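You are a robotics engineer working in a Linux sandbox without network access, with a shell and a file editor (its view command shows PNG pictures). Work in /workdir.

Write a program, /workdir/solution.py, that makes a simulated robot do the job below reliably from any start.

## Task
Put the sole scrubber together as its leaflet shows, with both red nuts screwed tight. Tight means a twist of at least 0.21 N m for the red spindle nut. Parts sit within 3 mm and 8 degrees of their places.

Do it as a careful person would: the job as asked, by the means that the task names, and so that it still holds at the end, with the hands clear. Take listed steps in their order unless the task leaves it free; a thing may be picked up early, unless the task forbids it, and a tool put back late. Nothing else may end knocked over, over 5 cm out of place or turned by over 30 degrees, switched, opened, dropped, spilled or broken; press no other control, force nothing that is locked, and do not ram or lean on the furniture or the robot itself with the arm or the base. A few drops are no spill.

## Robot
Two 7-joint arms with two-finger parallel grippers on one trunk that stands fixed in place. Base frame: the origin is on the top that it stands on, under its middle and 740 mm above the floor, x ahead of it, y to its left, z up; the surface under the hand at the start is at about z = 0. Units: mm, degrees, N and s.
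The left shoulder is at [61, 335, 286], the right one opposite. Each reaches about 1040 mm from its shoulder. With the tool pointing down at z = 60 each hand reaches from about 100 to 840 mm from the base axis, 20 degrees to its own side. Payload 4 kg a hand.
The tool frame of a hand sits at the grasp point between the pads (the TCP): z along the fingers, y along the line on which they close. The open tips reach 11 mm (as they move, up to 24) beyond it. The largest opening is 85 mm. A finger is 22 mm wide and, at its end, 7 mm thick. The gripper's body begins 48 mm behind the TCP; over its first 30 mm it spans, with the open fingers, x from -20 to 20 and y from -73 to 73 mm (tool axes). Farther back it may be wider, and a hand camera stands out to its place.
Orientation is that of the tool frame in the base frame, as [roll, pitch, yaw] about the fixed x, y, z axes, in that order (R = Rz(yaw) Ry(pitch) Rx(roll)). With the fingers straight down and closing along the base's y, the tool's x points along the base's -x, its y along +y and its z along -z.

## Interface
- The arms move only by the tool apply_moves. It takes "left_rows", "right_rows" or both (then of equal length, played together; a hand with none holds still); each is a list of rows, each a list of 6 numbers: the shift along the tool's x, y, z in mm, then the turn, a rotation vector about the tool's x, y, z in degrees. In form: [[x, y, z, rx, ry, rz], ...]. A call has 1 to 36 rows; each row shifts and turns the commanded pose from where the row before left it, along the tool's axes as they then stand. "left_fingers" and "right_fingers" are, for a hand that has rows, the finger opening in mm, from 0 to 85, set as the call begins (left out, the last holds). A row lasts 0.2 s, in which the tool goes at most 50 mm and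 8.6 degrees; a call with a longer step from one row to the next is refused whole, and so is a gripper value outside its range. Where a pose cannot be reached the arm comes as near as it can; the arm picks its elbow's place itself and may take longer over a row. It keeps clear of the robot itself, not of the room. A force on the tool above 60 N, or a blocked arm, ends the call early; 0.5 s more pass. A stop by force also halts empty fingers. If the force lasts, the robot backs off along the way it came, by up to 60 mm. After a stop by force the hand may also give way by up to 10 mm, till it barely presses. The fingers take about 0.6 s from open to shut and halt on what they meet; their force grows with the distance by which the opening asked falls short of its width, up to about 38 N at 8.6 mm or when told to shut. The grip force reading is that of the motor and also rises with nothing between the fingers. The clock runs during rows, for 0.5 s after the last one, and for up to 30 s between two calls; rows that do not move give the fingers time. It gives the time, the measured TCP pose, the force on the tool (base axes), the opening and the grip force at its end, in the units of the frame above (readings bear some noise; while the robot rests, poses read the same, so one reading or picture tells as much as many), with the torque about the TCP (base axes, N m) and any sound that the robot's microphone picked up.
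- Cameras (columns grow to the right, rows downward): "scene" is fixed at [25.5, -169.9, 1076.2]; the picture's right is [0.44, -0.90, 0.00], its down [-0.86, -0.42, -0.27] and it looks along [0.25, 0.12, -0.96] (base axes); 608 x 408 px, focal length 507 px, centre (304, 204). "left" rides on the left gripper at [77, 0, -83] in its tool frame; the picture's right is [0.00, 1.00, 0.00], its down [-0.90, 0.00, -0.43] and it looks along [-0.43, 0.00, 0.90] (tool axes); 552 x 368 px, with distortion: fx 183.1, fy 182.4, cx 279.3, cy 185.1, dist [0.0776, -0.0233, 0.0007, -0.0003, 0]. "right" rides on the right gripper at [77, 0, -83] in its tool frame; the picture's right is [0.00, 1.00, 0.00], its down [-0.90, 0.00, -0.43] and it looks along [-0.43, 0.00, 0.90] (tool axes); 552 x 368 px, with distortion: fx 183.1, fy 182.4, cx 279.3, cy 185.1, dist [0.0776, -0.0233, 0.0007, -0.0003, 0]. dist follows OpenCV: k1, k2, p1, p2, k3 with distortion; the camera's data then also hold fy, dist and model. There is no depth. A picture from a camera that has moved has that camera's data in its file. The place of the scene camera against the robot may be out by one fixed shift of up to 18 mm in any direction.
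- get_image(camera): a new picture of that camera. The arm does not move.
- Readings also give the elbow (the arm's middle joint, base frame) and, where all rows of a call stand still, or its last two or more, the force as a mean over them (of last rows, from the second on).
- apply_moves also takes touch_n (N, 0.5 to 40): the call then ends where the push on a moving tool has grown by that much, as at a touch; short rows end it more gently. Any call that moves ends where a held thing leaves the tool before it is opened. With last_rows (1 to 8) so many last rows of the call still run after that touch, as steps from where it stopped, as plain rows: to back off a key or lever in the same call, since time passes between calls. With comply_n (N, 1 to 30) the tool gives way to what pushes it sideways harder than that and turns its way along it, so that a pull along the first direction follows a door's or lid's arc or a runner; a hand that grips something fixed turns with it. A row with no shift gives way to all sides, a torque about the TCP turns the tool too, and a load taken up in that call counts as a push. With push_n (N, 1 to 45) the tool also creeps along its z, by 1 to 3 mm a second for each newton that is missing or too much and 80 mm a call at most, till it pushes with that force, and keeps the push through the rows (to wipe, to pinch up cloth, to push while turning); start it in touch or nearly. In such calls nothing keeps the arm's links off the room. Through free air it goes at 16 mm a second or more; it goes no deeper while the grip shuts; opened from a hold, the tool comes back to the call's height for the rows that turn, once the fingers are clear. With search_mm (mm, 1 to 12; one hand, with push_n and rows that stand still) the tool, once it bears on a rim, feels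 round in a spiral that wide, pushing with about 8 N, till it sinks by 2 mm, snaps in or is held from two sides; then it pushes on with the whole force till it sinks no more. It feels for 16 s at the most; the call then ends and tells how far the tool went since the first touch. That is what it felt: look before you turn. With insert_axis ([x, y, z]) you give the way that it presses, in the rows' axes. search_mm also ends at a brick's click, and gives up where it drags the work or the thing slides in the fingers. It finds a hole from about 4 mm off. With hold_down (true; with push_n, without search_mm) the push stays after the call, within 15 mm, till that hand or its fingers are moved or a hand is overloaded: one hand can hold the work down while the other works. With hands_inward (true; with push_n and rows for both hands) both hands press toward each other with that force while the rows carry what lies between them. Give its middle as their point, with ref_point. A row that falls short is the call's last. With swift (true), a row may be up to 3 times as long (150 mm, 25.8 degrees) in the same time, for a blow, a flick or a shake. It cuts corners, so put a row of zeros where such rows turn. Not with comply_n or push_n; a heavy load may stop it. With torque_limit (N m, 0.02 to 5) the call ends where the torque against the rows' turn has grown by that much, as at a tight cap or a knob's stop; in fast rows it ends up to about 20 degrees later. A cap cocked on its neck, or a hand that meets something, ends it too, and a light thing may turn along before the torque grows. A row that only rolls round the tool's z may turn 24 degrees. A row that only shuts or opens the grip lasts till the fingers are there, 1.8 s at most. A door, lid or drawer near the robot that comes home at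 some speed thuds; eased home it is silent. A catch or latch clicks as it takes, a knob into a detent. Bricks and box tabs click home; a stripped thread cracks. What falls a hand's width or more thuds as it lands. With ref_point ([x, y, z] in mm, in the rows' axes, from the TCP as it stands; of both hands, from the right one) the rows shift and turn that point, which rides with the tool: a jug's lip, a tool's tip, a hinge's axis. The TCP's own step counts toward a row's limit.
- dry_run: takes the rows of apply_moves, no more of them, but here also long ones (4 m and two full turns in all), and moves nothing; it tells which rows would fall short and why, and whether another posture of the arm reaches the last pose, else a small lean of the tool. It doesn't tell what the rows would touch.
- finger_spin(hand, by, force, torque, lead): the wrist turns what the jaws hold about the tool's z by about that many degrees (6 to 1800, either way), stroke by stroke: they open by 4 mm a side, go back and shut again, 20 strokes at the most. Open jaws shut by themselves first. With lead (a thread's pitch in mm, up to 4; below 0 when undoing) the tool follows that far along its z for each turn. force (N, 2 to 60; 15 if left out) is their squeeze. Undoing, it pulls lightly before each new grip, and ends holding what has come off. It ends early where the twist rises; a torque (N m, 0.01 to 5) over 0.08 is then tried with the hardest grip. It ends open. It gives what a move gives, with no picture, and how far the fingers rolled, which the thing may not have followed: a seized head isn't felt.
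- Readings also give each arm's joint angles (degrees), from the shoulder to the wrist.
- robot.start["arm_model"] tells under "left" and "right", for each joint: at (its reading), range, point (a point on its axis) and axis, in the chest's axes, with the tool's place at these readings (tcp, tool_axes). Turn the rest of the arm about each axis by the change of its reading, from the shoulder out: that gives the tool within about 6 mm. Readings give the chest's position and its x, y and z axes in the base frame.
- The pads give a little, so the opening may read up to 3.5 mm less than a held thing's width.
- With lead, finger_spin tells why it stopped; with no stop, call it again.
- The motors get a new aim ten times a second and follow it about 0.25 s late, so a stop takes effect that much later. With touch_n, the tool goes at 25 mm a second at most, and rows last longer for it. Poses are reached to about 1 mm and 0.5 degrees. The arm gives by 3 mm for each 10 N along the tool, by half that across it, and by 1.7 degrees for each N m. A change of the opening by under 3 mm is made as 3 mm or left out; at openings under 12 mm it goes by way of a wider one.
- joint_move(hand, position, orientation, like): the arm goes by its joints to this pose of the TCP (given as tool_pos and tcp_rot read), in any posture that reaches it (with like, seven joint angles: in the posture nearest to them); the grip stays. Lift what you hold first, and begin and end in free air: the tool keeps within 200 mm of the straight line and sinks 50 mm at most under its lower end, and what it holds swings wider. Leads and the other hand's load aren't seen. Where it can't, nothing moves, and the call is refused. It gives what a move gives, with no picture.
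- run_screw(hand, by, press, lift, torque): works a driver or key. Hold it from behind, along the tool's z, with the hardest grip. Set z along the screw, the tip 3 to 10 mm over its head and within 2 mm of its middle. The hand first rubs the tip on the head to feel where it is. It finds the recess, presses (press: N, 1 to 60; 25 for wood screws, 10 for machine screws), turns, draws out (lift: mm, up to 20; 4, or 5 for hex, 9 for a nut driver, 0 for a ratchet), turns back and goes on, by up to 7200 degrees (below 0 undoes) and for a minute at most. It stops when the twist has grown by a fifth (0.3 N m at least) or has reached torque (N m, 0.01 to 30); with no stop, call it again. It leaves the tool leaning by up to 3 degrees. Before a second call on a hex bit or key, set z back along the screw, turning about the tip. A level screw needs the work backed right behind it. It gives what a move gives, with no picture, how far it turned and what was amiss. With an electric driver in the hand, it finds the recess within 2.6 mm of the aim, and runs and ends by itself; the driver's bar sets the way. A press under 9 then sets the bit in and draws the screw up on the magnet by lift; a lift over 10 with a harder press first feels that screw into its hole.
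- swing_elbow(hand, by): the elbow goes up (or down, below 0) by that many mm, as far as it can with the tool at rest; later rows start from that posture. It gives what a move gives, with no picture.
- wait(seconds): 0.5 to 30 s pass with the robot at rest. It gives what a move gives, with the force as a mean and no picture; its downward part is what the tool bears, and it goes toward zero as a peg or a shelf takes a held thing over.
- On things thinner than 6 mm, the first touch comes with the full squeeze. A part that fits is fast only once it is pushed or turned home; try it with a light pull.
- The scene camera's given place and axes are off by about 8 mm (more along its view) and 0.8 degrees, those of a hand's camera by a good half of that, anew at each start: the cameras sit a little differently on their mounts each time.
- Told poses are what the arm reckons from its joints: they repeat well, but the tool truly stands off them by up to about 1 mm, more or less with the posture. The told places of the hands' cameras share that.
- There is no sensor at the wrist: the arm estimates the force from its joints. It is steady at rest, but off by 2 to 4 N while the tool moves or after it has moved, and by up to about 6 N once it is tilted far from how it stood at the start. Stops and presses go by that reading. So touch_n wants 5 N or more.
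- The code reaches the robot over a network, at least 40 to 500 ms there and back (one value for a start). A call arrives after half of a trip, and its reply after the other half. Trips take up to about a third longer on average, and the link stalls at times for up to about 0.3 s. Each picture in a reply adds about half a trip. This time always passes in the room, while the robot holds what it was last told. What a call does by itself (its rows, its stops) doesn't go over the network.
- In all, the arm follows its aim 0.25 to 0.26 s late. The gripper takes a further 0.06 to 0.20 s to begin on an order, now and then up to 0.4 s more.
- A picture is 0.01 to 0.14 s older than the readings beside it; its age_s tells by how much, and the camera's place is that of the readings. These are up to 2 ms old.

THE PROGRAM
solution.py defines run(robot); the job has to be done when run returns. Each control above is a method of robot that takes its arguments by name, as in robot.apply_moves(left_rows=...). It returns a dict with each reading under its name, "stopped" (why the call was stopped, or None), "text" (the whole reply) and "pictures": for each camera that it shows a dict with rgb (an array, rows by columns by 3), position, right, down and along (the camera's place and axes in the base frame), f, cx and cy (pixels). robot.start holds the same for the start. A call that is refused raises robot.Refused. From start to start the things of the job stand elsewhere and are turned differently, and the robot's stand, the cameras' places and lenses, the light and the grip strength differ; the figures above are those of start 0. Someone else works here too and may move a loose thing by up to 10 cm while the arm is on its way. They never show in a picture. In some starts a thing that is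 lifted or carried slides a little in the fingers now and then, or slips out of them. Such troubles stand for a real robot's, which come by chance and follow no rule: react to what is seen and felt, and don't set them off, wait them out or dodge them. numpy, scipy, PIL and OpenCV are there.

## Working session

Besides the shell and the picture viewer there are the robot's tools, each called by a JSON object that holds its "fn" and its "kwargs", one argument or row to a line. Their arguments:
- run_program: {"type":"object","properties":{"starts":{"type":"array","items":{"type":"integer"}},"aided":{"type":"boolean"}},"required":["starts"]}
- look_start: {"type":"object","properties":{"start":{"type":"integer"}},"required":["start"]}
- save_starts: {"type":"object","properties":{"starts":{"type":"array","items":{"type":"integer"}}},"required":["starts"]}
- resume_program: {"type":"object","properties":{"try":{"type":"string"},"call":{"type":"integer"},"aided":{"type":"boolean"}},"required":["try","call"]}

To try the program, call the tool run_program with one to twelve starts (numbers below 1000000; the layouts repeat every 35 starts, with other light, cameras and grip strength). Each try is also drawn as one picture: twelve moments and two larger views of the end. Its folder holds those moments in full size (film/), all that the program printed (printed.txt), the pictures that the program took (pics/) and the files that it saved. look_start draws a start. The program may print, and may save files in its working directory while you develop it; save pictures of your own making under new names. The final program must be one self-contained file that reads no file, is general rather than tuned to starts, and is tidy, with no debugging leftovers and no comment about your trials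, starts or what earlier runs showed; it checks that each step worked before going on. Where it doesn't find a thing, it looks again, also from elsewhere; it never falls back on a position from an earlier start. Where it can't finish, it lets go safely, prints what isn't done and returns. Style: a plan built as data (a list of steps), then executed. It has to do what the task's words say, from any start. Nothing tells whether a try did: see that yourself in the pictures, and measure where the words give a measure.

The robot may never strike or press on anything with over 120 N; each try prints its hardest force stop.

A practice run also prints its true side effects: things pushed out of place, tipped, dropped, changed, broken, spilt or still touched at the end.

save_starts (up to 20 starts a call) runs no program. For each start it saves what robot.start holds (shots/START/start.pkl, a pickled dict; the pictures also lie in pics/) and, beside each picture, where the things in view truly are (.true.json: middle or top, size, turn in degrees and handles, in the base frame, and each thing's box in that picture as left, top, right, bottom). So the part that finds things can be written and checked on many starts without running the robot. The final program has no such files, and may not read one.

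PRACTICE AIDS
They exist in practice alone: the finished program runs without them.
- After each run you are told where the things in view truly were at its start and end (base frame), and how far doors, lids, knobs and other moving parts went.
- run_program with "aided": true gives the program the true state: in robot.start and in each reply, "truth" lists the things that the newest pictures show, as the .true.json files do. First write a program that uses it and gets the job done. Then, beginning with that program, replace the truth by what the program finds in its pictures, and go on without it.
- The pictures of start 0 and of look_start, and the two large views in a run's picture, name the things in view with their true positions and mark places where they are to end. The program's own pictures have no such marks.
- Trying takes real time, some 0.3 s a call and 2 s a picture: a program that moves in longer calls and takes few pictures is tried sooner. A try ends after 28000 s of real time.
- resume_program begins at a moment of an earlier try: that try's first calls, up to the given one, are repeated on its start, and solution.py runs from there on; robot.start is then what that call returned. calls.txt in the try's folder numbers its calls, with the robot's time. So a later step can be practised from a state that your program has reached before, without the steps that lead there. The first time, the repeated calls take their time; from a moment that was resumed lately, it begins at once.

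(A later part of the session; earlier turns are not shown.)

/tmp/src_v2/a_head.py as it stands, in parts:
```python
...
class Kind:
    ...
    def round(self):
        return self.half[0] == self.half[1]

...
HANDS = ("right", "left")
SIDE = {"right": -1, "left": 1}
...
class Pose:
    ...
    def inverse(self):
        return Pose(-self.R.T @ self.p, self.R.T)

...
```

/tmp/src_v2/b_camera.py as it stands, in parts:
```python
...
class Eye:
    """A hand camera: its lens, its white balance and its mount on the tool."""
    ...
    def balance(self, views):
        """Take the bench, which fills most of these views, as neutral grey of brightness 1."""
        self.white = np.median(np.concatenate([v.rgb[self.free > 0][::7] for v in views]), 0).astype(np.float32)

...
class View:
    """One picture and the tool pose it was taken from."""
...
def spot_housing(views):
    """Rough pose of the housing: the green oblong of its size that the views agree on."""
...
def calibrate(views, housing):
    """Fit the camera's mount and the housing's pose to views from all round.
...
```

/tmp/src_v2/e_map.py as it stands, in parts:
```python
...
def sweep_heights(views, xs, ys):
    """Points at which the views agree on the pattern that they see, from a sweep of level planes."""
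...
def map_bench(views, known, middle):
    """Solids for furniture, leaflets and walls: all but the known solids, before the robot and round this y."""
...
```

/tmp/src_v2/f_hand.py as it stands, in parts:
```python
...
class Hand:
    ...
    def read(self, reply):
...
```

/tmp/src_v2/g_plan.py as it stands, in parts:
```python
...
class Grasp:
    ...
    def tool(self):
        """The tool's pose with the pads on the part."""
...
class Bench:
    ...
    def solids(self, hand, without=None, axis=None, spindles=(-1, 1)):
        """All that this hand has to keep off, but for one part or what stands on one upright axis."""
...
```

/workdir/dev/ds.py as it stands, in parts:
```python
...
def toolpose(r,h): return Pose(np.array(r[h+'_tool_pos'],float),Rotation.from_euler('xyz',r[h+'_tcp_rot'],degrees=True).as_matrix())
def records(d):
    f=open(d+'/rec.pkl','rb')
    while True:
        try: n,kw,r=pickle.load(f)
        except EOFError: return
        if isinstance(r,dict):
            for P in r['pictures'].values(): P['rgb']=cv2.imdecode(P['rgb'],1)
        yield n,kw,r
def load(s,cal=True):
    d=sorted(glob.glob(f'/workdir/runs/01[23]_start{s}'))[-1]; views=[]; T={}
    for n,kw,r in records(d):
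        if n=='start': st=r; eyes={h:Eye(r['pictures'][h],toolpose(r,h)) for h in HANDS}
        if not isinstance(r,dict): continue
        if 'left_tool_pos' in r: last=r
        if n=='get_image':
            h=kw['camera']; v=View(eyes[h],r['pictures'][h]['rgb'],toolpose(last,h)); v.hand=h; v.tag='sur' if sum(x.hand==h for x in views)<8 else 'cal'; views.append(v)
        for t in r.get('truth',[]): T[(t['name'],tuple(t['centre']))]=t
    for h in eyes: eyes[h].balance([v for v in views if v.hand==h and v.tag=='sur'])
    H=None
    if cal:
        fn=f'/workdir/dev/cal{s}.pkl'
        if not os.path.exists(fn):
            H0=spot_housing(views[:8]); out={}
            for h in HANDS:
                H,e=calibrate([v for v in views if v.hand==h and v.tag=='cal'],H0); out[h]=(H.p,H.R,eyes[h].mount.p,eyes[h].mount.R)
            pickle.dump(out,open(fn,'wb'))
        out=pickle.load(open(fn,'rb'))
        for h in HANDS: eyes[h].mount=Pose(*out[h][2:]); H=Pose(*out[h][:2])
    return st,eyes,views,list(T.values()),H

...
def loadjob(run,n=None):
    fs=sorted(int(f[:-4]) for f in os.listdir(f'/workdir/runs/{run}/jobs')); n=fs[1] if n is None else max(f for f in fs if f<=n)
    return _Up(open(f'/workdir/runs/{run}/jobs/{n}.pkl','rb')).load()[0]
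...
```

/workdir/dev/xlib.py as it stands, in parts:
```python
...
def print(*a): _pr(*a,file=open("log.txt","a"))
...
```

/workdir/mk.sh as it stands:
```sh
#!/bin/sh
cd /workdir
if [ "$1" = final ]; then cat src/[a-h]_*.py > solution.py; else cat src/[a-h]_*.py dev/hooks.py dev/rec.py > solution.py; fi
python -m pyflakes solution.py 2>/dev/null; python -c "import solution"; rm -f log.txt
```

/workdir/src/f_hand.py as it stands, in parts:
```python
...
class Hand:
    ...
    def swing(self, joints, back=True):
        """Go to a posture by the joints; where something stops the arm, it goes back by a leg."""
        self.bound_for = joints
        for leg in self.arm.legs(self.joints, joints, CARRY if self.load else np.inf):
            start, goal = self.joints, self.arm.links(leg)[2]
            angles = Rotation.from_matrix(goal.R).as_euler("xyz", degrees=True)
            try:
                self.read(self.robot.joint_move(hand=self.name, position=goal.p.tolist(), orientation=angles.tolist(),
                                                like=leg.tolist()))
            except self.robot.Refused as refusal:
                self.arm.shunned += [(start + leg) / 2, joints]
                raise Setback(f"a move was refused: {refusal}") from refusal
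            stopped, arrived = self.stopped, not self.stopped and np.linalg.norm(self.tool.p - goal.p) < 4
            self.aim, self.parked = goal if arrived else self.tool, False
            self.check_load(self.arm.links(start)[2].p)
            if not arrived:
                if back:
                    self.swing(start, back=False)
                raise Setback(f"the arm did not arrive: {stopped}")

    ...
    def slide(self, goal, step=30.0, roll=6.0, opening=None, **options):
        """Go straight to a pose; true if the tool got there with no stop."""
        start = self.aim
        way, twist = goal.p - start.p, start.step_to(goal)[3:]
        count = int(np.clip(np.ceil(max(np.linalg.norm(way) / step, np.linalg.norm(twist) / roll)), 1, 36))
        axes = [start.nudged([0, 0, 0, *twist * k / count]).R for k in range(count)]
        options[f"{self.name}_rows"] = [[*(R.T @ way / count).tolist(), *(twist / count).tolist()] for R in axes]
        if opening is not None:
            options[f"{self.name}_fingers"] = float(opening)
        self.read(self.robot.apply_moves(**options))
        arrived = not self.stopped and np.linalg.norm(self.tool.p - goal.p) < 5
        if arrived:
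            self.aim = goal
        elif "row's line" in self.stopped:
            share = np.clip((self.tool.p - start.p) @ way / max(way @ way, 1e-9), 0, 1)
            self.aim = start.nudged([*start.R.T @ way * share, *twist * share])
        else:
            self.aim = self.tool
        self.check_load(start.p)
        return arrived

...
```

View /workdir/runs/048_start34/film.png

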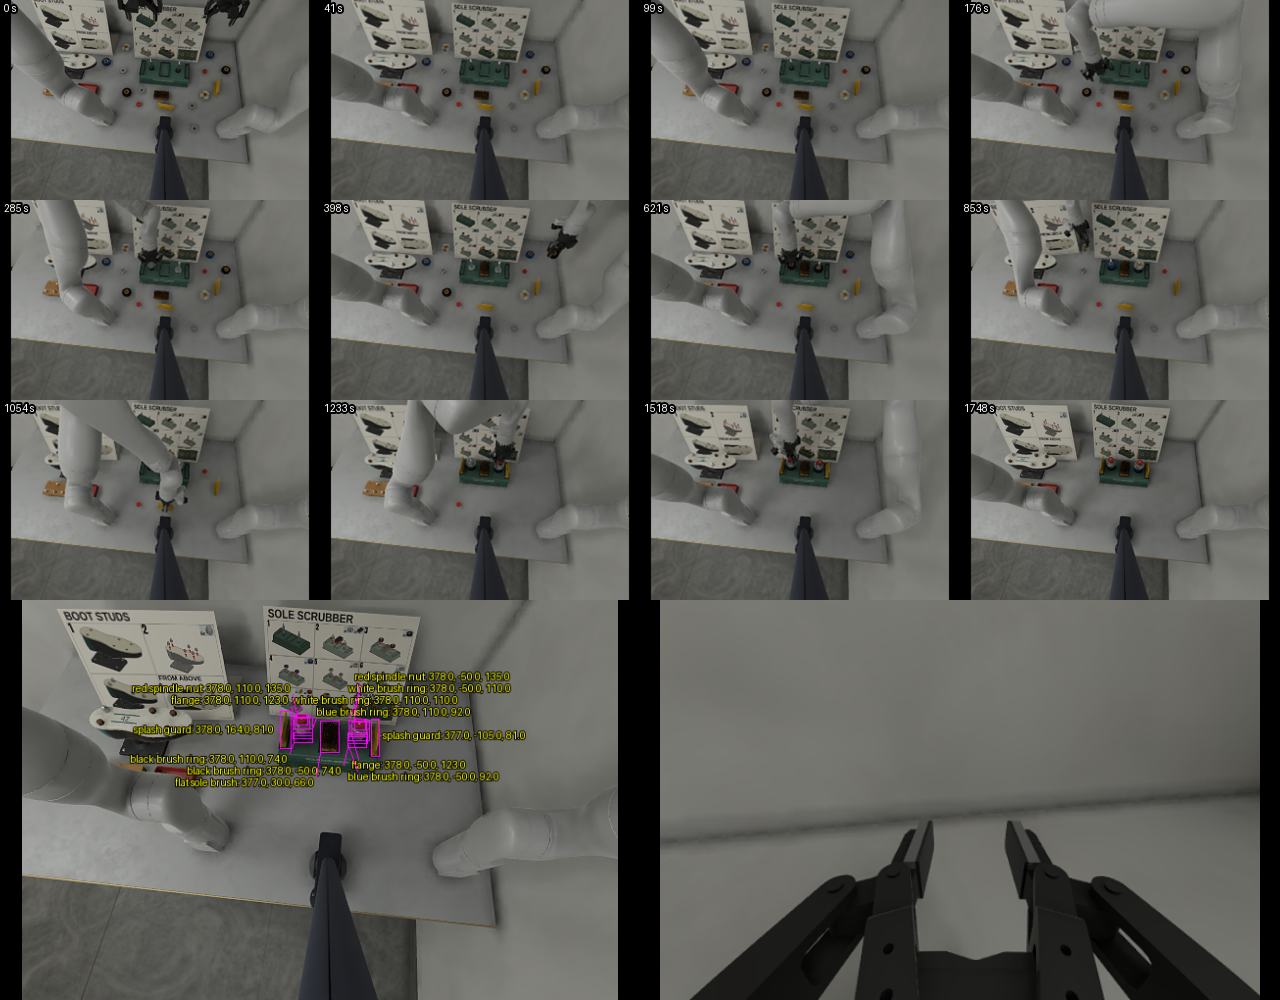

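```bash
cd /workdir; ls runs/048_start34/film; ./mk.sh
```

```text
00_0s.png
01_41s.png
02_99s.png
03_176s.png
04_285s.png
05_398s.png
06_621s.png
07_853s.png
08_1054s.png
09_1233s.png
10_1518s.png
11_1748s.png
```

{"fn": "run_program", "kwargs": {
  "starts": [34,69],
  "aided": true
}}

```text
start 34: the program ran to its end; ended at 1670 s after 797 calls; force stops 0; side effects: none; picture: runs/049_start34/film.png
truly, at the start (base frame, mm): black brush ring middle [223.0, 243.0, 9.0], turned -152.0 degrees; blue brush ring middle [426.0, 419.0, 9.0], turned 164.0 degrees; white brush ring middle [555.0, 311.0, 9.0], turned -12.0 degrees; flange middle [247.0, 156.0, 5.0], turned 105.0 degrees; flange middle [372.0, 296.0, 5.0], turned -95.0 degrees; splash guard middle [151.0, 3.0, 31.0], turned 175.0 degrees; black brush ring middle [443.0, -360.0, 9.0], turned 122.0 degrees; blue brush ring middle [556.0, -262.0, 9.0], turned 109.0 degrees; white brush ring middle [253.0, -222.0, 9.0], turned 91.0 degrees; flange middle [178.0, -149.0, 5.0], turned -84.0 degrees; flange middle [48.0, -164.0, 5.0], turned 158.0 degrees; splash guard middle [305.0, -291.0, 31.0], turned 84.0 degrees; flat sole brush middle [224.0, 35.0, 16.0], turned 1.0 degrees; red spindle nut middle [154.0, 160.0, 7.0], turned 180.0 degrees; red spindle nut middle [421.0, -225.0, 7.0], turned -63.0 degrees; scrubber leaflet middle [582.0, 30.0, 133.0], turned -90.0 degrees
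truly, at the end (base frame, mm): black brush ring middle [378.0, 110.0, 74.0], turned -91.0 degrees; blue brush ring middle [378.0, 109.0, 92.0], turned -180.0 degrees; white brush ring middle [378.0, 110.0, 110.0], turned -180.0 degrees; flange middle [378.0, -50.0, 123.0], turned 89.0 degrees; splash guard middle [378.0, -105.0, 81.0], turned -90.0 degrees; black brush ring middle [378.0, -50.0, 74.0], turned 91.0 degrees; blue brush ring middle [378.0, -50.0, 92.0], turned 179.0 degrees; white brush ring middle [378.0, -50.0, 110.0], turned 89.0 degrees; flange middle [378.0, 110.0, 123.0], turned 0.0 degrees; splash guard middle [377.0, 164.0, 81.0], turned 90.0 degrees; flat sole brush middle [378.0, 29.0, 66.0], turned -90.0 degrees; red spindle nut middle [378.0, 110.0, 135.0], turned 120.0 degrees; red spindle nut middle [378.0, -50.0, 135.0], turned -94.0 degrees
The sole scrubber is put together and both nuts are tight.

start 69: the program ran to its end; ended at 1644 s after 774 calls; force stops 0; side effects: none; picture: runs/049_start69/film.png
truly, at the start (base frame, mm): black brush ring middle [223.0, 243.0, 9.0], turned -152.0 degrees; blue brush ring middle [426.0, 419.0, 9.0], turned 164.0 degrees; white brush ring middle [555.0, 311.0, 9.0], turned -12.0 degrees; flange middle [247.0, 156.0, 5.0], turned 105.0 degrees; flange middle [372.0, 296.0, 5.0], turned -95.0 degrees; splash guard middle [151.0, 3.0, 31.0], turned 175.0 degrees; black brush ring middle [443.0, -360.0, 9.0], turned 122.0 degrees; blue brush ring middle [556.0, -262.0, 9.0], turned 109.0 degrees; white brush ring middle [253.0, -222.0, 9.0], turned 91.0 degrees; flange middle [178.0, -149.0, 5.0], turned -84.0 degrees; flange middle [48.0, -164.0, 5.0], turned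 158.0 degrees; splash guard middle [305.0, -291.0, 31.0], turned 84.0 degrees; flat sole brush middle [224.0, 35.0, 16.0], turned 1.0 degrees; red spindle nut middle [154.0, 160.0, 7.0], turned 180.0 degrees; red spindle nut middle [421.0, -225.0, 7.0], turned -63.0 degrees; scrubber leaflet middle [582.0, 30.0, 133.0], turned -90.0 degrees
truly, at the end (base frame, mm): black brush ring middle [378.0, 109.0, 74.0], turned 180.0 degrees; blue brush ring middle [378.0, 110.0, 92.0], turned 180.0 degrees; white brush ring middle [378.0, -51.0, 110.0], turned -180.0 degrees; flange middle [378.0, 110.0, 123.0], turned -90.0 degrees; splash guard middle [378.0, -106.0, 81.0], turned -90.0 degrees; black brush ring middle [378.0, -50.0, 74.0], turned 90.0 degrees; blue brush ring middle [378.0, -50.0, 92.0], turned 179.0 degrees; white brush ring middle [378.0, 109.0, 110.0], turned 90.0 degrees; flange middle [378.0, -50.0, 123.0], turned 180.0 degrees; splash guard middle [378.0, 165.0, 81.0], turned 90.0 degrees; flat sole brush middle [378.0, 30.0, 66.0], turned -90.0 degrees; red spindle nut middle [378.0, 110.0, 135.0], turned 120.0 degrees; red spindle nut middle [378.0, -50.0, 135.0], turned -95.0 degrees
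The sole scrubber is put together and both nuts are tight.
```

```bash
cd /workdir; python - <<'E'
import cv2,numpy as np
ims=[cv2.imread(f'runs/048_start34/film/{n}.png') for n in ('05_398s','06_621s','07_853s','11_1748s')]
print(ims[0].shape)
ims=[cv2.resize(i[:220,:340],None,fx=2,fy=2) for i in ims]
cv2.imwrite('/tmp/o.png',np.vstack([np.hstack(ims[:2]),np.hstack(ims[2:])]))
E
```

```text
(400, 640, 3)
```

View /tmp/o.png

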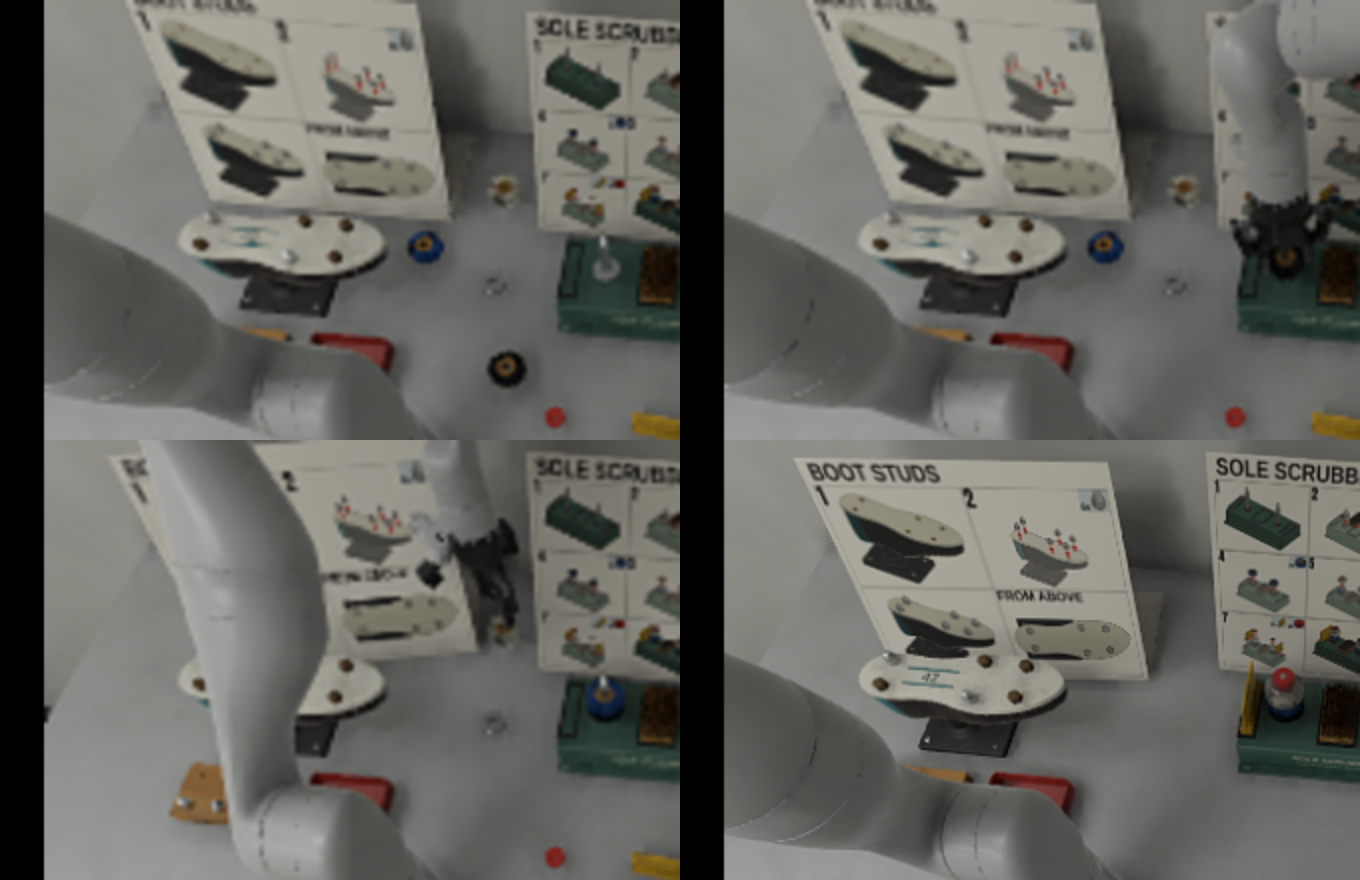

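```bash
cd /workdir; for s in 34 69; do grep -h -E "^(pick|!!|==|#)" runs/049_start$s/log.txt | cut -c1-150 | sed -n 1,24p; done; python - <<'E'
exec(open('/workdir/dev/ds.py').read())
for r in ('049_start34','049_start69'):
    b=loadjob(r).bench
    for s in b.others:
        print(type(s).__name__, round(s.top), s.slope, (s.corners.min(0).round(0),s.corners.max(0).round()) if not isinstance(s,Wall) else (s.normals[s.offsets.argmin()], s.offsets.min()))
E
awk '$2>600 && $2<1000' runs/048_start34/calls.txt | tr '\n' ';' | sed 's/ s / /g; s/apply_moves/a/g; s/joint_move/J/g; s/get_image/I/g'
```

```text
== #64 t=133.6 mount flange -1
pick right [248. 156.   0.] up [0. 0. 1.] axis None yaw 220 lean 0 spare 16.0 gap 15.3
== #91 t=218.9 mount flange 1
pick left [ 179. -149.    0.] up [0. 0. 1.] axis None yaw 105 lean 0 spare 16.0 gap 43.7
== #126 t=287.0 mount brush 0
pick left [224.  35.   0.] up [0. 0. 1.] axis 1 yaw 271 lean 10 spare 16.0 gap 7.1
== #154 t=352.8 mount black ring -1
pick right [ 443. -360.    0.] up [0. 0. 1.] axis None yaw 210 lean 0 spare 16.0 gap 15.5
== #188 t=425.0 mount black ring 1
pick right [223. 244.   0.] up [0. 0. 1.] axis None yaw 255 lean 0 spare 16.0 gap 32.5
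!! #196 t=437.6 SETBACK in pick: the black ring was not seen where it lay
== #198 t=443.2 mount black ring 1
#198 look_round [377.99 109.57  65.  ]
!! #208 NOT ON SEAT black ring 4
#208 search black ring [222.65 242.63   0.  ]
#208 look_round [222.65 242.63   0.  ]
#220 look_round [287.72 226.67   9.  ]
#230  found (array([287.69, 226.52,   9.  ]), array([-0.,  0.,  1.]), array([ 0.97,  0.25, -0.  ])) truth ([287.0, 227.0, 9.0], -149.0, 0)
pick right [288. 227.   0.] up [-0.  0.  1.] axis None yaw 140 lean 0 spare 16.0 gap 23.7
== #260 t=624.5 mount blue ring -1
pick right [ 555. -262.    0.] up [0. 0. 1.] axis None yaw 140 lean 0 spare 16.0 gap 15.6
== #290 t=681.1 mount blue ring 1
pick left [426. 419.   0.] up [0. 0. 1.] axis None yaw 125 lean -10 spare 16.0 gap 14.7
== #328 t=753.9 mount white ring -1
== #64 t=135.3 mount flange -1
pick right [247. 157.   0.] up [0. 0. 1.] axis None yaw 225 lean 0 spare 16.0 gap 14.2
== #91 t=220.9 mount flange 1
pick left [ 180. -148.    0.] up [0. 0. 1.] axis None yaw 105 lean 0 spare 16.0 gap 43.7
== #126 t=290.6 mount brush 0
pick left [225.  36.   0.] up [0. 0. 1.] axis 1 yaw 271 lean 10 spare 16.0 gap 6.9
== #155 t=363.6 mount black ring -1
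pick right [ 444. -361.    0.] up [0. 0. 1.] axis None yaw 210 lean 0 spare 16.0 gap 15.1
== #189 t=436.2 mount black ring 1
pick right [223. 243.   0.] up [0. 0. 1.] axis None yaw 255 lean 0 spare 16.0 gap 32.2
== #215 t=488.2 mount blue ring -1
pick right [ 556. -262.    0.] up [0. 0. 1.] axis None yaw 145 lean 0 spare 16.0 gap 14.9
== #245 t=546.1 mount blue ring 1
pick left [426. 418.   0.] up [0. 0. 1.] axis None yaw 125 lean -10 spare 16.0 gap 13.6
== #278 t=614.8 mount white ring -1
pick left [555. 310.   0.] up [0. 0. 1.] axis None yaw 305 lean 0 spare 16.0 gap 14.6
== #308 t=678.1 mount white ring 1
pick left [ 254. -223.    0.] up [0. 0. 1.] axis None yaw 110 lean 0 spare 16.0 gap 22.4
== #338 t=729.0 mount flange -1
pick left [373. 296.   0.] up [0. 0. 1.] axis None yaw 320 lean 10 spare 16.0 gap 42.0
!! #350 t=756.6 SETBACK in take: the fingers did not close well on the flange
== #353 t=764.6 mount flange -1
#353 look_round [379.23 -50.1  119.  ]
!! #365 NOT ON SEAT flange 4
Solid 50 [0. 0.] (array([132., 400.]), array([292., 676.]))
Solid 140 [0. 0.] (array([260., 400.]), array([400., 672.]))
Solid -583 [1.24 0.01] (array([471., 369.]), array([715., 580.]))
Solid -798 [ 1.67 -0.01] (array([ 481., -188.]), array([662., 247.]))
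Wall 3000 [0. 0.] (array([-1., -0.]), np.float64(-700.0))
Wall 3000 [0. 0.] (array([0., 1.]), np.float64(-443.0))
Solid 50 [0. 0.] (array([132., 372.]), array([308., 676.]))
Solid 140 [0. 0.] (array([260., 396.]), array([388., 544.]))
Solid 68 [0. 0.] (array([352., 500.]), array([400., 668.]))
Solid -610 [1.3  0.01] (array([470., 373.]), array([702., 584.]))
Solid -728 [ 1.54 -0.04] (array([ 472., -187.]), array([678., 249.]))
Wall 3000 [0. 0.] (array([-1., -0.]), np.float64(-700.0))
Wall 3000 [0. 0.] (array([0., 1.]), np.float64(-443.0))
249 601.2 J;250 603.0 J;251 604.8 J;252 606.6 J;253 606.8 dry_run;254 608.2 a;255 612.1 a;256 613.1 a;257 620.9 a;258 622.0 a;259 626.8 a;260 626.9 I;261 629.1 a;262 630.6 J;263 633.9 J;264 634.1 dry_run;265 635.3 a;266 635.5 I;267 639.9 a;268 642.0 a;269 642.1 I;270 645.7 a;271 647.0 a;272 647.1 I;273 648.5 a;274 650.5 a;275 655.7 a;276 656.9 J;277 657.9 J;278 659.0 J;279 660.0 J;280 661.1 J;281 662.1 J;282 663.4 J;283 663.6 dry_run;284 665.0 a;285 668.7 a;286 669.7 a;287 677.4 a;288 678.5 a;289 683.0 a;290 683.1 I;291 685.4 a;292 688.5 J;293 691.6 J;294 693.7 J;295 695.9 J;296 701.2 J;297 701.4 dry_run;298 702.8 a;299 703.0 I;300 707.5 a;301 709.1 a;302 709.3 I;303 712.8 a;304 713.8 a;305 714.0 I;306 715.3 a;307 716.9 a;308 724.5 a;309 725.7 J;310 726.8 J;311 727.9 J;312 729.0 J;313 730.1 J;314 731.2 J;315 732.3 J;316 733.5 J;317 733.6 dry_run;318 735.0 a;319 738.2 a;320 739.2 a;321 742.9 a;322 743.8 a;323 745.4 a;324 746.2 a;325 751.8 a;326 752.9 a;327 757.2 a;328 757.3 I;329 759.6 a;330 761.4 J;331 766.6 J;332 766.8 dry_run;333 767.8 a;334 767.9 I;335 772.2 a;336 774.3 a;337 775.7 a;338 776.5 a;339 780.2 a;340 781.9 a;341 784.2 J;342 786.6 J;343 789.1 J;344 789.3 dry_run;345 790.5 a;346 790.7 I;347 795.2 a;348 796.9 a;349 797.0 I;350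 800.7 a;351 802.0 a;352 802.1 I;353 803.4 a;354 805.1 a;355 810.2 a;356 811.4 J;357 812.5 J;358 813.6 J;359 814.8 J;360 814.9 dry_run;361 816.3 a;362 820.1 a;363 821.1 a;364 827.0 a;365 828.0 a;366 831.9 a;367 832.0 I;368 833.7 a;369 838.5 J;370 843.2 J;371 845.4 J;372 845.5 dry_run;373 846.8 a;374 846.9 I;375 851.5 a;376 853.1 a;377 853.2 I;378 856.8 a;379 858.0 a;380 858.1 I;381 859.5 a;382 861.6 a;383 866.7 a;384 867.9 J;385 869.0 J;386 870.7 J;387 872.4 J;388 874.0 J;389 875.7 J;390 877.4 J;391 879.0 J;392 880.7 J;393 882.4 J;394 882.5 dry_run;395 883.9 a;396 887.8 a;397 888.8 a;398 894.6 a;399 895.6 a;400 899.4 a;401 899.5 I;402 901.7 a;403 906.6 J;404 911.3 J;405 911.5 dry_run;406 912.7 a;407 912.9 I;408 917.2 a;409 919.0 a;410 919.1 I;411 922.3 a;412 923.6 a;413 923.7 I;414 925.0 a;415 926.7 a;416 931.8 a;417 933.1 J;418 934.2 J;419 936.0 J;420 937.7 J;421 939.4 J;422 941.0 J;423 942.7 J;424 944.4 J;425 946.1 J;426 947.7 J;427 947.9 dry_run;428 949.5 a;429 952.2 a;430 953.2 a;431 957.2 a;432 958.2 a;433 961.1 a;434 961.3 I;435 963.2 a;436 969.6 J;437 969.8 dry_run;438 971.0 a;439 971.2 I;440 975.4 a;441 977.1 a;442 977.2 I;443 980.5 a;444 981.7 a;445 981.9 I;446 983.1 a;447 984.8 a;448 989.9 a;449 992.1 J;450 994.3 J;451 996.4 J;452 998.5 J;
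```

```bash
cd /workdir; cat runs/048_start34/pics/009_right.json | head -c 700; echo; ls runs/048_start34/pics/*.png | head -40 | xargs -n1 basename | tr '\n' ' '; cat > dev/redo.py <<'E'
# rebuild views of a final-build run from its pics/ (start data from any recorded run of the same start, or nominal)
import json
def views_from_pics(run,start=None,limit=None):
    d=f'/workdir/runs/{run}/pics'; V=[]; eyes={}; told={}
    for f in sorted(glob.glob(d+'/*.json')):
        n,cam=os.path.basename(f)[:-5].split('_')[:2]
        if cam not in HANDS or 'true' in f: continue
        j=json.load(open(f)); j['rgb']=cv2.imread(f[:-5]+'.png')[...,::-1].copy()
        C=Pose(np.array(j['position'],float),np.c_[j['right'],j['down'],j['along']])
        if cam not in eyes:
            if start: tool=toolpose(start,cam)
            else:
                r,dn=np.array([0,1.,0]),np.array([-0.9026,0,-0.4305]); tool=C*Pose(np.array([77,0,-83.]),np.c_[r,dn,np.cross(r,dn)]).inverse()
            eyes[cam]=Eye(j,tool); told[cam]=eyes[cam].mount
            if int(n)==0: continue
        v=View(eyes[cam],j['rgb'],C*told[cam].inverse()); v.hand=cam; v.n=int(n); V.append(v)
        if limit and len(V)>=limit: break
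    return eyes,V
def redo_survey(run,start=None):
    eyes,V=views_from_pics(run,start,40)
    wide={h:[v for v in V[:16] if v.hand==h] for h in HANDS}
    for h in HANDS: eyes[h].balance(wide[h])
    H=spot_housing(V[:16]); views=V[:16]; i=16
    for h in HANDS[::-1]:
        close=[]
        while V[i].hand==h and len(close)<6 and np.hypot(*(V[i].tool.p-H.p)[:2])<130 and 195<V[i].tool.p[2]<265: close.append(V[i]); i+=1
        H,e=calibrate(close,H); views+=close
        if SIDE[h]*H.p[1]>100:
            k=0
            while V[i].hand==h and V[i].tool.p[2]>265 and k<5 and abs(V[i].tool.p[1])>250: views.append(V[i]); i+=1; k+=1
    return H,views
E
cat > /tmp/r34.py <<'E'
exec(open('/workdir/dev/ds.py').read()); exec(open('/workdir/dev/redo.py').read())
st=next(records('/workdir/runs/049_start34'))[2]
H,views=redo_survey('048_start34',st); print(H.p,H.yaw,len(views))
job=loadjob('049_start34'); b=job.bench; b.others=[]
known=b.solids(job.hands[0])
for s in map_bench(views,known,H.p[1]):
    print(type(s).__name__, round(s.top), s.slope, (s.corners.min(0).round(0),s.corners.max(0).round()) if not isinstance(s,Wall) else (s.normals[s.offsets.argmin()], s.offsets.min()))
P=sweep_heights(views,np.arange(60,840,4.),np.arange(-680,900,4.))
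im=np.zeros((200,400,3),np.uint8)
col=cv2.applyColorMap((P[:,2]/280*255).astype(np.uint8)[:,None],cv2.COLORMAP_JET)[:,0]
im[((840-P[:,0])/4).astype(int),((900-P[:,1])/4).astype(int)]=col
cv2.imwrite('/tmp/o.png',cv2.resize(im,None,fx=3.5,fy=3.5,interpolation=cv2.INTER_NEAREST))
eyes,V=views_from_pics('048_start34',st)
for v in V:
    if v.hand=='left' and v.n>300 and v.n<480: print(v.n,v.tool.p,Rotation.from_matrix(v.tool.R).as_euler('xyz',degrees=True))
E
python /tmp/r34.py
```

```text
000_left.png 000_right.png 000_scene.png 005_right.png 007_right.png 010_right.png 012_right.png 015_right.png 017_right.png 019_right.png 022_right.png 030_left.png 032_left.png 035_left.png 037_left.png 040_left.png 042_left.png 044_left.png 047_left.png 049_left.png 052_left.png 054_left.png 057_left.png 060_left.png 062_left.png 070_right.png 072_right.png 075_right.png 077_right.png 080_right.png 082_right.png 090_right.png 093_right.png 097_right.png 114_right.png 126_left.png 129_left.png 132_left.png 154_left.png 160_left.png [378.04  28.67   0.  ] 0.009592082688763699 28
Solid 50 [0. 0.] (array([132., 404.]), array([304., 676.]))
Solid 146 [0. 0.] (array([260., 400.]), array([388., 544.]))
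Solid 68 [0. 0.] (array([352., 492.]), array([400., 672.]))
Solid -780 [ 1.63 -0.  ] (array([ 480., -187.]), array([665., 247.]))
Solid -590 [1.26 0.  ] (array([473., 373.]), array([711., 579.]))
Wall 3000 [0. 0.] (array([-1., -0.]), np.float64(-700.0))
Wall 3000 [0. 0.] (array([0., 1.]), np.float64(-443.0))
343 [434.72 421.72 174.06] [179.84   9.7   15.08]
346 [434.26 421.94  73.74] [179.85   9.75  15.07]
349 [426.32 418.49  25.36] [179.84   9.7   15.1 ]
373 [378.94 110.35 205.82] [179.83   9.48 -58.29]
380 [555.78 336.7  172.91] [179.99   0.01  55.01]
392 [ 252.69 -222.29  173.31] [179.89   0.01 -69.9 ]
395 [ 253.69 -222.13   72.66] [179.91   0.04 -69.9 ]
398 [ 252.96 -222.28   23.33] [179.88   0.02 -69.9 ]
414 [379.3  -50.4  203.19] [179.87   0.15 -71.49]
421 [555.19 310.77 173.14] [180.     0.25 130.02]
425 [554.86 310.96  73.03] [180.     0.25 130.  ]
428 [555.83 311.66  23.46] [179.85  -0.03 130.05]
450 [379.39 110.   203.26] [179.82  -0.32 -37.19]
456 [379.1  290.4  175.67] [179.99  -9.95 140.  ]
459 [378.97 290.9   75.67] [-179.99   -9.96  140.01]
462 [372.66 295.92  26.26] [-180.     -9.97  140.  ]cat: runs/048_start34/pics/009_right.json: No such file or directory
```

View /tmp/o.png

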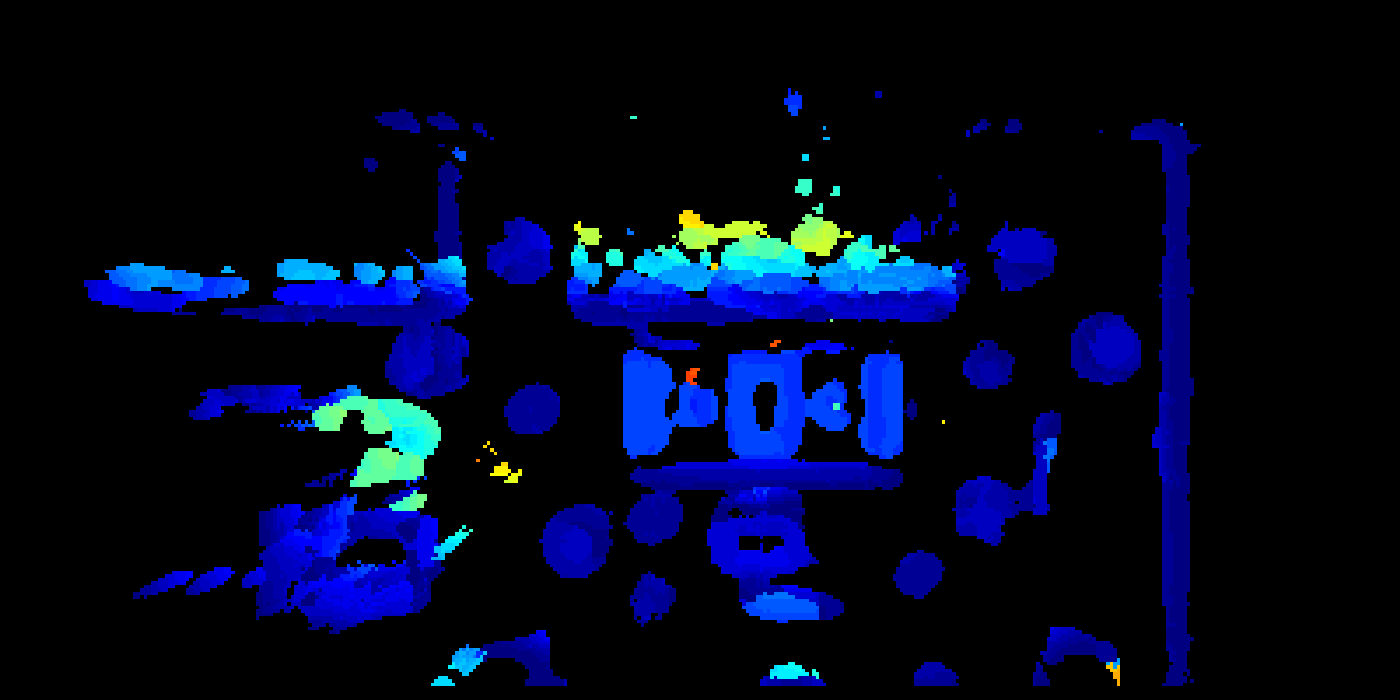

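```bash
cd /workdir; cat >> dev/redo.py <<'E'
def redo_survey(run,start=None):
    eyes,V=views_from_pics(run,start,36); new=int(run[:3])>=47
    by={h:[v for v in V if v.hand==h] for h in HANDS}
    for h in HANDS: eyes[h].balance(by[h][:8])
    H=spot_housing(by['right'][:8]+by['left'][:8]); views=by['right'][:8]+by['left'][:8]
    for h in HANDS[::-1]:
        rest=by[h][8:]; close=[]
        while rest and len(close)<6 and np.hypot(*(rest[0].tool.p-H.p)[:2])<135 and 195<rest[0].tool.p[2]<265: close.append(rest.pop(0))
        H,e=calibrate(close,H); views+=close
        if new and SIDE[h]*H.p[1]>100: views+=[v for v in rest[:5] if v.tool.p[2]>265 and abs(v.tool.p[1])>250]
    return H,views
E
cat > /tmp/pts.py <<'E'
exec(open('/workdir/dev/ds.py').read()); exec(open('/workdir/dev/redo.py').read())
cv2.setNumThreads(1)
runs=[os.path.basename(d) for d in sorted(glob.glob('/workdir/runs/04[36789]_*')+glob.glob('/workdir/runs/040_*'))]
os.makedirs('/tmp/pts',exist_ok=True)
for run in runs[int(sys.argv[1])::2]:
    if os.path.exists(f'/tmp/pts/{run}.pkl'): continue
    try:
        t=time.time(); H,views=redo_survey(run)
        P=sweep_heights(views,np.arange(60,840,4.),np.arange(min(H.p[1]-600,-680),680,4.))
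        pickle.dump((H.p,H.yaw,P),open(f'/tmp/pts/{run}.pkl','wb')); print(run,H.p,len(views),len(P),round(time.time()-t),flush=True)
    except Exception as e: print(run,'ERR',repr(e)[:80],flush=True)
E
export OMP_NUM_THREADS=1 OPENBLAS_NUM_THREADS=1; (python /tmp/pts.py 0 > /tmp/p0.txt 2>&1 &) ; python /tmp/pts.py 1 > /tmp/p1.txt 2>&1; sleep 15; cat /tmp/p0.txt /tmp/p1.txt | cut -c1-90 | sort | tr '\n' ';'
```

```text
040_start117 [429.31 -19.94   0.  ] 28 14407 12;040_start118 [428.59  30.17   0.  ] 28 13565 12;040_start119 [427.45 -20.49   0.  ] 28 13970 12;040_start120 [428.68 -18.45   0.  ] 28 13870 12;040_start121 [428.56  30.72   0.  ] 28 13772 13;040_start122 [380.01 -70.37   0.  ] 28 14954 12;040_start123 [378.51 -71.15   0.  ] 28 14075 12;040_start124 [ 428.75 -118.06    0.  ] 28 14564 13;040_start140 [428.83 -18.94   0.  ] 28 14050 12;040_start141 [428.77 -20.01   0.  ] 28 15024 12;043_start142 [378.49  29.64   0.  ] 28 15175 12;043_start143 [428.38 -18.75   0.  ] 28 14099 12;043_start80 [429.28 -20.28   0.  ] 28 14309 12;043_start81 [429.02 -19.45   0.  ] 28 14383 12;043_start82 [427.54 -19.7    0.  ] 28 14737 12;043_start83 [428.62  30.92   0.  ] 28 13220 12;043_start84 [427.83 -21.74   0.  ] 28 14160 13;043_start85 [427.71 -19.76   0.  ] 28 14376 13;043_start86 [429.05  29.86   0.  ] 28 13698 12;043_start87 [377.14 -69.31   0.  ] 28 14524 12;043_start88 [379.03 -69.21   0.  ] 28 14067 12;043_start89 [ 426.06 -119.24    0.  ] 28 14997 12;046_start20 [427.09 -21.17   0.  ] 28 13936 13;046_start21 [378.4  -20.58   0.  ] 28 14198 12;046_start22 [428.04 -21.4    0.  ] 28 14165 12;046_start23 [ 429.31 -119.51    0.  ] 28 14327 13;046_start24 [429.57 -19.65   0.  ] 28 13994 13;046_start25 [ 428.53 -119.28    0.  ] 28 14881 13;046_start26 [426.34 -19.69   0.  ] 28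 14177 12;046_start27 [428.43 -69.7    0.  ] 28 14851 11;046_start28 [427.72 -21.1    0.  ] 28 13815 12;046_start29 [427.75  30.32   0.  ] 28 13326 13;046_start30 [377.85  29.7    0.  ] 28 14449 13;046_start31 [ 428.38 -321.99    0.  ] 22 12220 9;047_start148 [ 377.53 -170.96    0.  ] 31 15012 12;047_start158 [376.84 -69.49   0.  ] 28 14097 12;047_start31 [ 428.37 -321.79    0.  ] 32 15527 15;047_start66 [ 427.52 -320.55    0.  ] 32 15964 14;048_start32 [428.28 -19.01   0.  ] 28 14370 12;048_start33 [378.33 -69.33   0.  ] 28 14750 13;048_start34 [378.04  28.67   0.  ] 28 14226 12;048_start350 [427.39 -20.99   0.  ] 28 14303 12;048_start351 [428.6  -20.46   0.  ] 28 13990 12;048_start352 [377.73  29.5    0.  ] 28 14179 13;048_start353 [429.92 -19.56   0.  ] 28 14852 12;048_start354 [426.96 -22.51   0.  ] 28 13629 13;048_start355 [427.3  -18.74   0.  ] 28 14166 12;048_start356 [428.88 -21.11   0.  ] 28 13966 12;048_start357 [ 428.84 -120.81    0.  ] 33 15452 14;048_start381 [ 426.98 -320.36    0.  ] 32 15587 14;049_start34 [378.18  28.64   0.  ] 28 14227 12;049_start69 [378.97  30.12   0.  ] 28 14476 13;
```

```bash
cd /workdir; ls; wc -l src/*; cat src/e_map.py
```

```text
dev
lg.sh
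mk.sh
mont.py
pics
runs
shots
solution.py
src
start0
tt.py
viz
  208 src/a_head.py
  217 src/b_camera.py
  347 src/c_parts.py
   79 src/d_arm.py
  128 src/e_map.py
  149 src/f_hand.py
  347 src/g_plan.py
  408 src/h_job.py
 1883 total
# ---------------------------------------------------------------- what stands in the way

class Solid:
    """An upright convex prism with a level or sloping top."""
    berth = 0.0  # the extra room that the arm's bulky joints are given

    def __init__(self, corners, top, slope=(0.0, 0.0), shrink=0.0):
        self.corners = cv2.convexHull(np.asarray(corners, np.float32)[:, :2].copy())[:, 0].astype(float)
        self.normals = unit(np.roll(self.corners, -1, 0) - self.corners)[:, ::-1] * [1, -1]
        self.offsets = (self.normals * self.corners).sum(1) - shrink
        self.top, self.slope = top, np.array(slope)
        self.middle = np.append(self.corners.mean(0), 0.0)

    @staticmethod
    def box(pose, half, top):
        return Solid(pose([[x * half[0], y * half[1], 0] for x, y in product((-1, 1), (-1, 1))]), top)

    @staticmethod
    def column(middle, radius, top):
        return Solid(circle(radius, 0, 16)[0][:, :2] + middle[:2], top)

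    def distance(self, points):
        side = (points[..., :2] @ self.normals.T - self.offsets).max(-1)
        above = (points[..., 2] - self.top - points[..., :2] @ self.slope) / np.hypot(1, np.linalg.norm(self.slope))
        return np.hypot(np.maximum(side, 0), np.maximum(above, 0)) + np.minimum(np.maximum(side, above), 0)


class Wall(Solid):
    """The solid that fills all beyond a line."""
    berth = 15.0

    def __init__(self, outward, offset):
        along = np.array([-outward[1], outward[0]])
        super().__init__([2000 * a * along + (offset + 2000 * b) * outward for a, b in product((-1, 1), (0, 1))], 3000.0)


class ArmBase(Solid):
    """An arm's base, with the room that the robot keeps round it from a little above the bench."""

    def __init__(self, arm, top):
        super().__init__(circle(51, 0, 16)[0] + arm.shoulder, top)

    def distance(self, points):
        return super().distance(points) - np.interp(points[..., 2], [20, 35, 60], [0, 9, 14])


def part_solid(kind, pose):
    hull = pose(kind.hull)
    return Solid(hull, hull[:, 2].max())


def sweep_heights(views, xs, ys):
    """Points at which the views agree on the pattern that they see, from a sweep of level planes."""
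    shades = [cv2.GaussianBlur(np.log(view.channel("light") + 0.15), (0, 0), 0.7) for view in views]
    levels, agreement = np.arange(0, 280, LEVEL_STEP), []
    for z in levels:
        grid = level_grid(xs, ys, z).astype(np.float32)
        total, squares, count = np.zeros((3, len(xs), len(ys)), np.float32)
        for view, shade in zip(views, shades):
            if view.camera.p[2] > z + 50:
                pattern, seen = view.sample(shade, grid)
                seen = cv2.GaussianBlur(seen.astype(np.float32), (0, 0), 1.5) > 0.999
                pattern -= cv2.GaussianBlur(pattern, (0, 0), 1.5)
                pattern *= seen / np.sqrt(cv2.GaussianBlur(pattern * pattern, (0, 0), 1.8) + 1e-3)
                total, squares, count = total + pattern, squares + pattern * pattern, count + seen
        agreement.append(cv2.GaussianBlur(total * total - squares, (0, 0), 1.8) / np.maximum(count * (count - 1), 12))
    return level_grid(xs, ys, levels[np.argmax(agreement, 0)])[np.max(agreement, 0) > 0.25]


def clusters(points, least):
    """Groups of at least so many points that hang together."""
    cells = np.round((points - points.min(0)) / [2 * CELL, 2 * CELL, LEVEL_STEP]).astype(int)
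    filled = np.zeros(cells.max(0) + 1, bool)
    filled[tuple(cells.T)] = True
    labels = ndimage.label(ndimage.maximum_filter(filled, (7, 7, 4)))[0][tuple(cells.T)]
    return [points[labels == label] for label in np.flatnonzero(np.bincount(labels) >= least)]


def enclose(points):
    """A solid round the points; a leaning board is taken to go on above what was seen of it."""
    level = np.c_[points[:, :2], np.ones(len(points))]
    triples = np.random.default_rng(0).integers(len(points), size=(300, 3))
    planes = (np.linalg.pinv(level[triples]) @ points[triples, 2:])[..., 0]
    fits = np.abs(planes @ level.T - points[:, 2]) < 10
    board = fits[fits.sum(1).argmax()]
    *slope, top = np.linalg.lstsq(level[board], points[board, 2], rcond=None)[0]
    steepness = np.linalg.norm(slope)
    if steepness < 1 or board.mean() < 0.4 or points[board, 2].min() > 40:
        return Solid(points, np.percentile(points[:, 2], 90) + 8, shrink=2.0)
    seen, edgeways = points[board, :2], np.array([-slope[1], slope[0]]) / steepness
    spread = seen @ edgeways  # the sweep blurs a board's edges outward
    seen = seen + np.outer(np.clip(spread, spread.min() + 5, spread.max() - 5) - spread, edgeways)
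    foot, ridge = (seen + np.outer(z - top - seen @ slope, slope) / steepness ** 2 for z in (0.0, BOARD_Z))
    return Solid(np.r_[foot, ridge], top + 5, slope, shrink=3.0)


def find_walls(marks, inside):
    """Walls that rise from long straight marks on the bench, beyond all the points inside."""
    walls = []
    while True:
        best = (150, None, None)
        for outward in circle(1, 0, 720)[1][:, :2]:
            beyond = np.sort(marks @ outward)
            beyond = beyond[beyond > (inside @ outward).max()]
            counts = np.searchsorted(beyond, beyond + 14) - np.arange(len(beyond))
            if len(beyond) and counts.max() > best[0]:
                best = (counts.max(), outward, beyond[counts.argmax()] + 7)
        _, outward, offset = best
        if outward is None:
            return walls
        walls.append(Wall(outward, offset))
        marks = marks[marks @ outward < offset - 25]


def map_bench(views, known, middle):
    """Solids for furniture, leaflets and walls: all but the known solids, before the robot and round this y."""
    def clear_of(solids, points):
        return points[np.min([solid.distance(points) for solid in solids], 0) > 22]

    ys = np.arange(min(middle - 600, -680), max(middle + 600, 680), 2 * CELL)
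    points = clear_of(known, sweep_heights(views, np.arange(60, 840, 2 * CELL), ys))
    solids = [enclose(group) for group in clusters(points[points[:, 2] > 15], 120)]
    solids = [solid for solid in solids if solid.distance(np.array([k.middle for k in known])).min() > 0]
    inside = np.concatenate([solid.corners for solid in known])
    unseen = Wall(np.array([1.0, 0.0]), max(inside[:, 0].max() + 60, 700))
    return solids + [unseen] + find_walls(clear_of(solids + [unseen], points[points[:, 2] < 9])[:, :2], inside)
```

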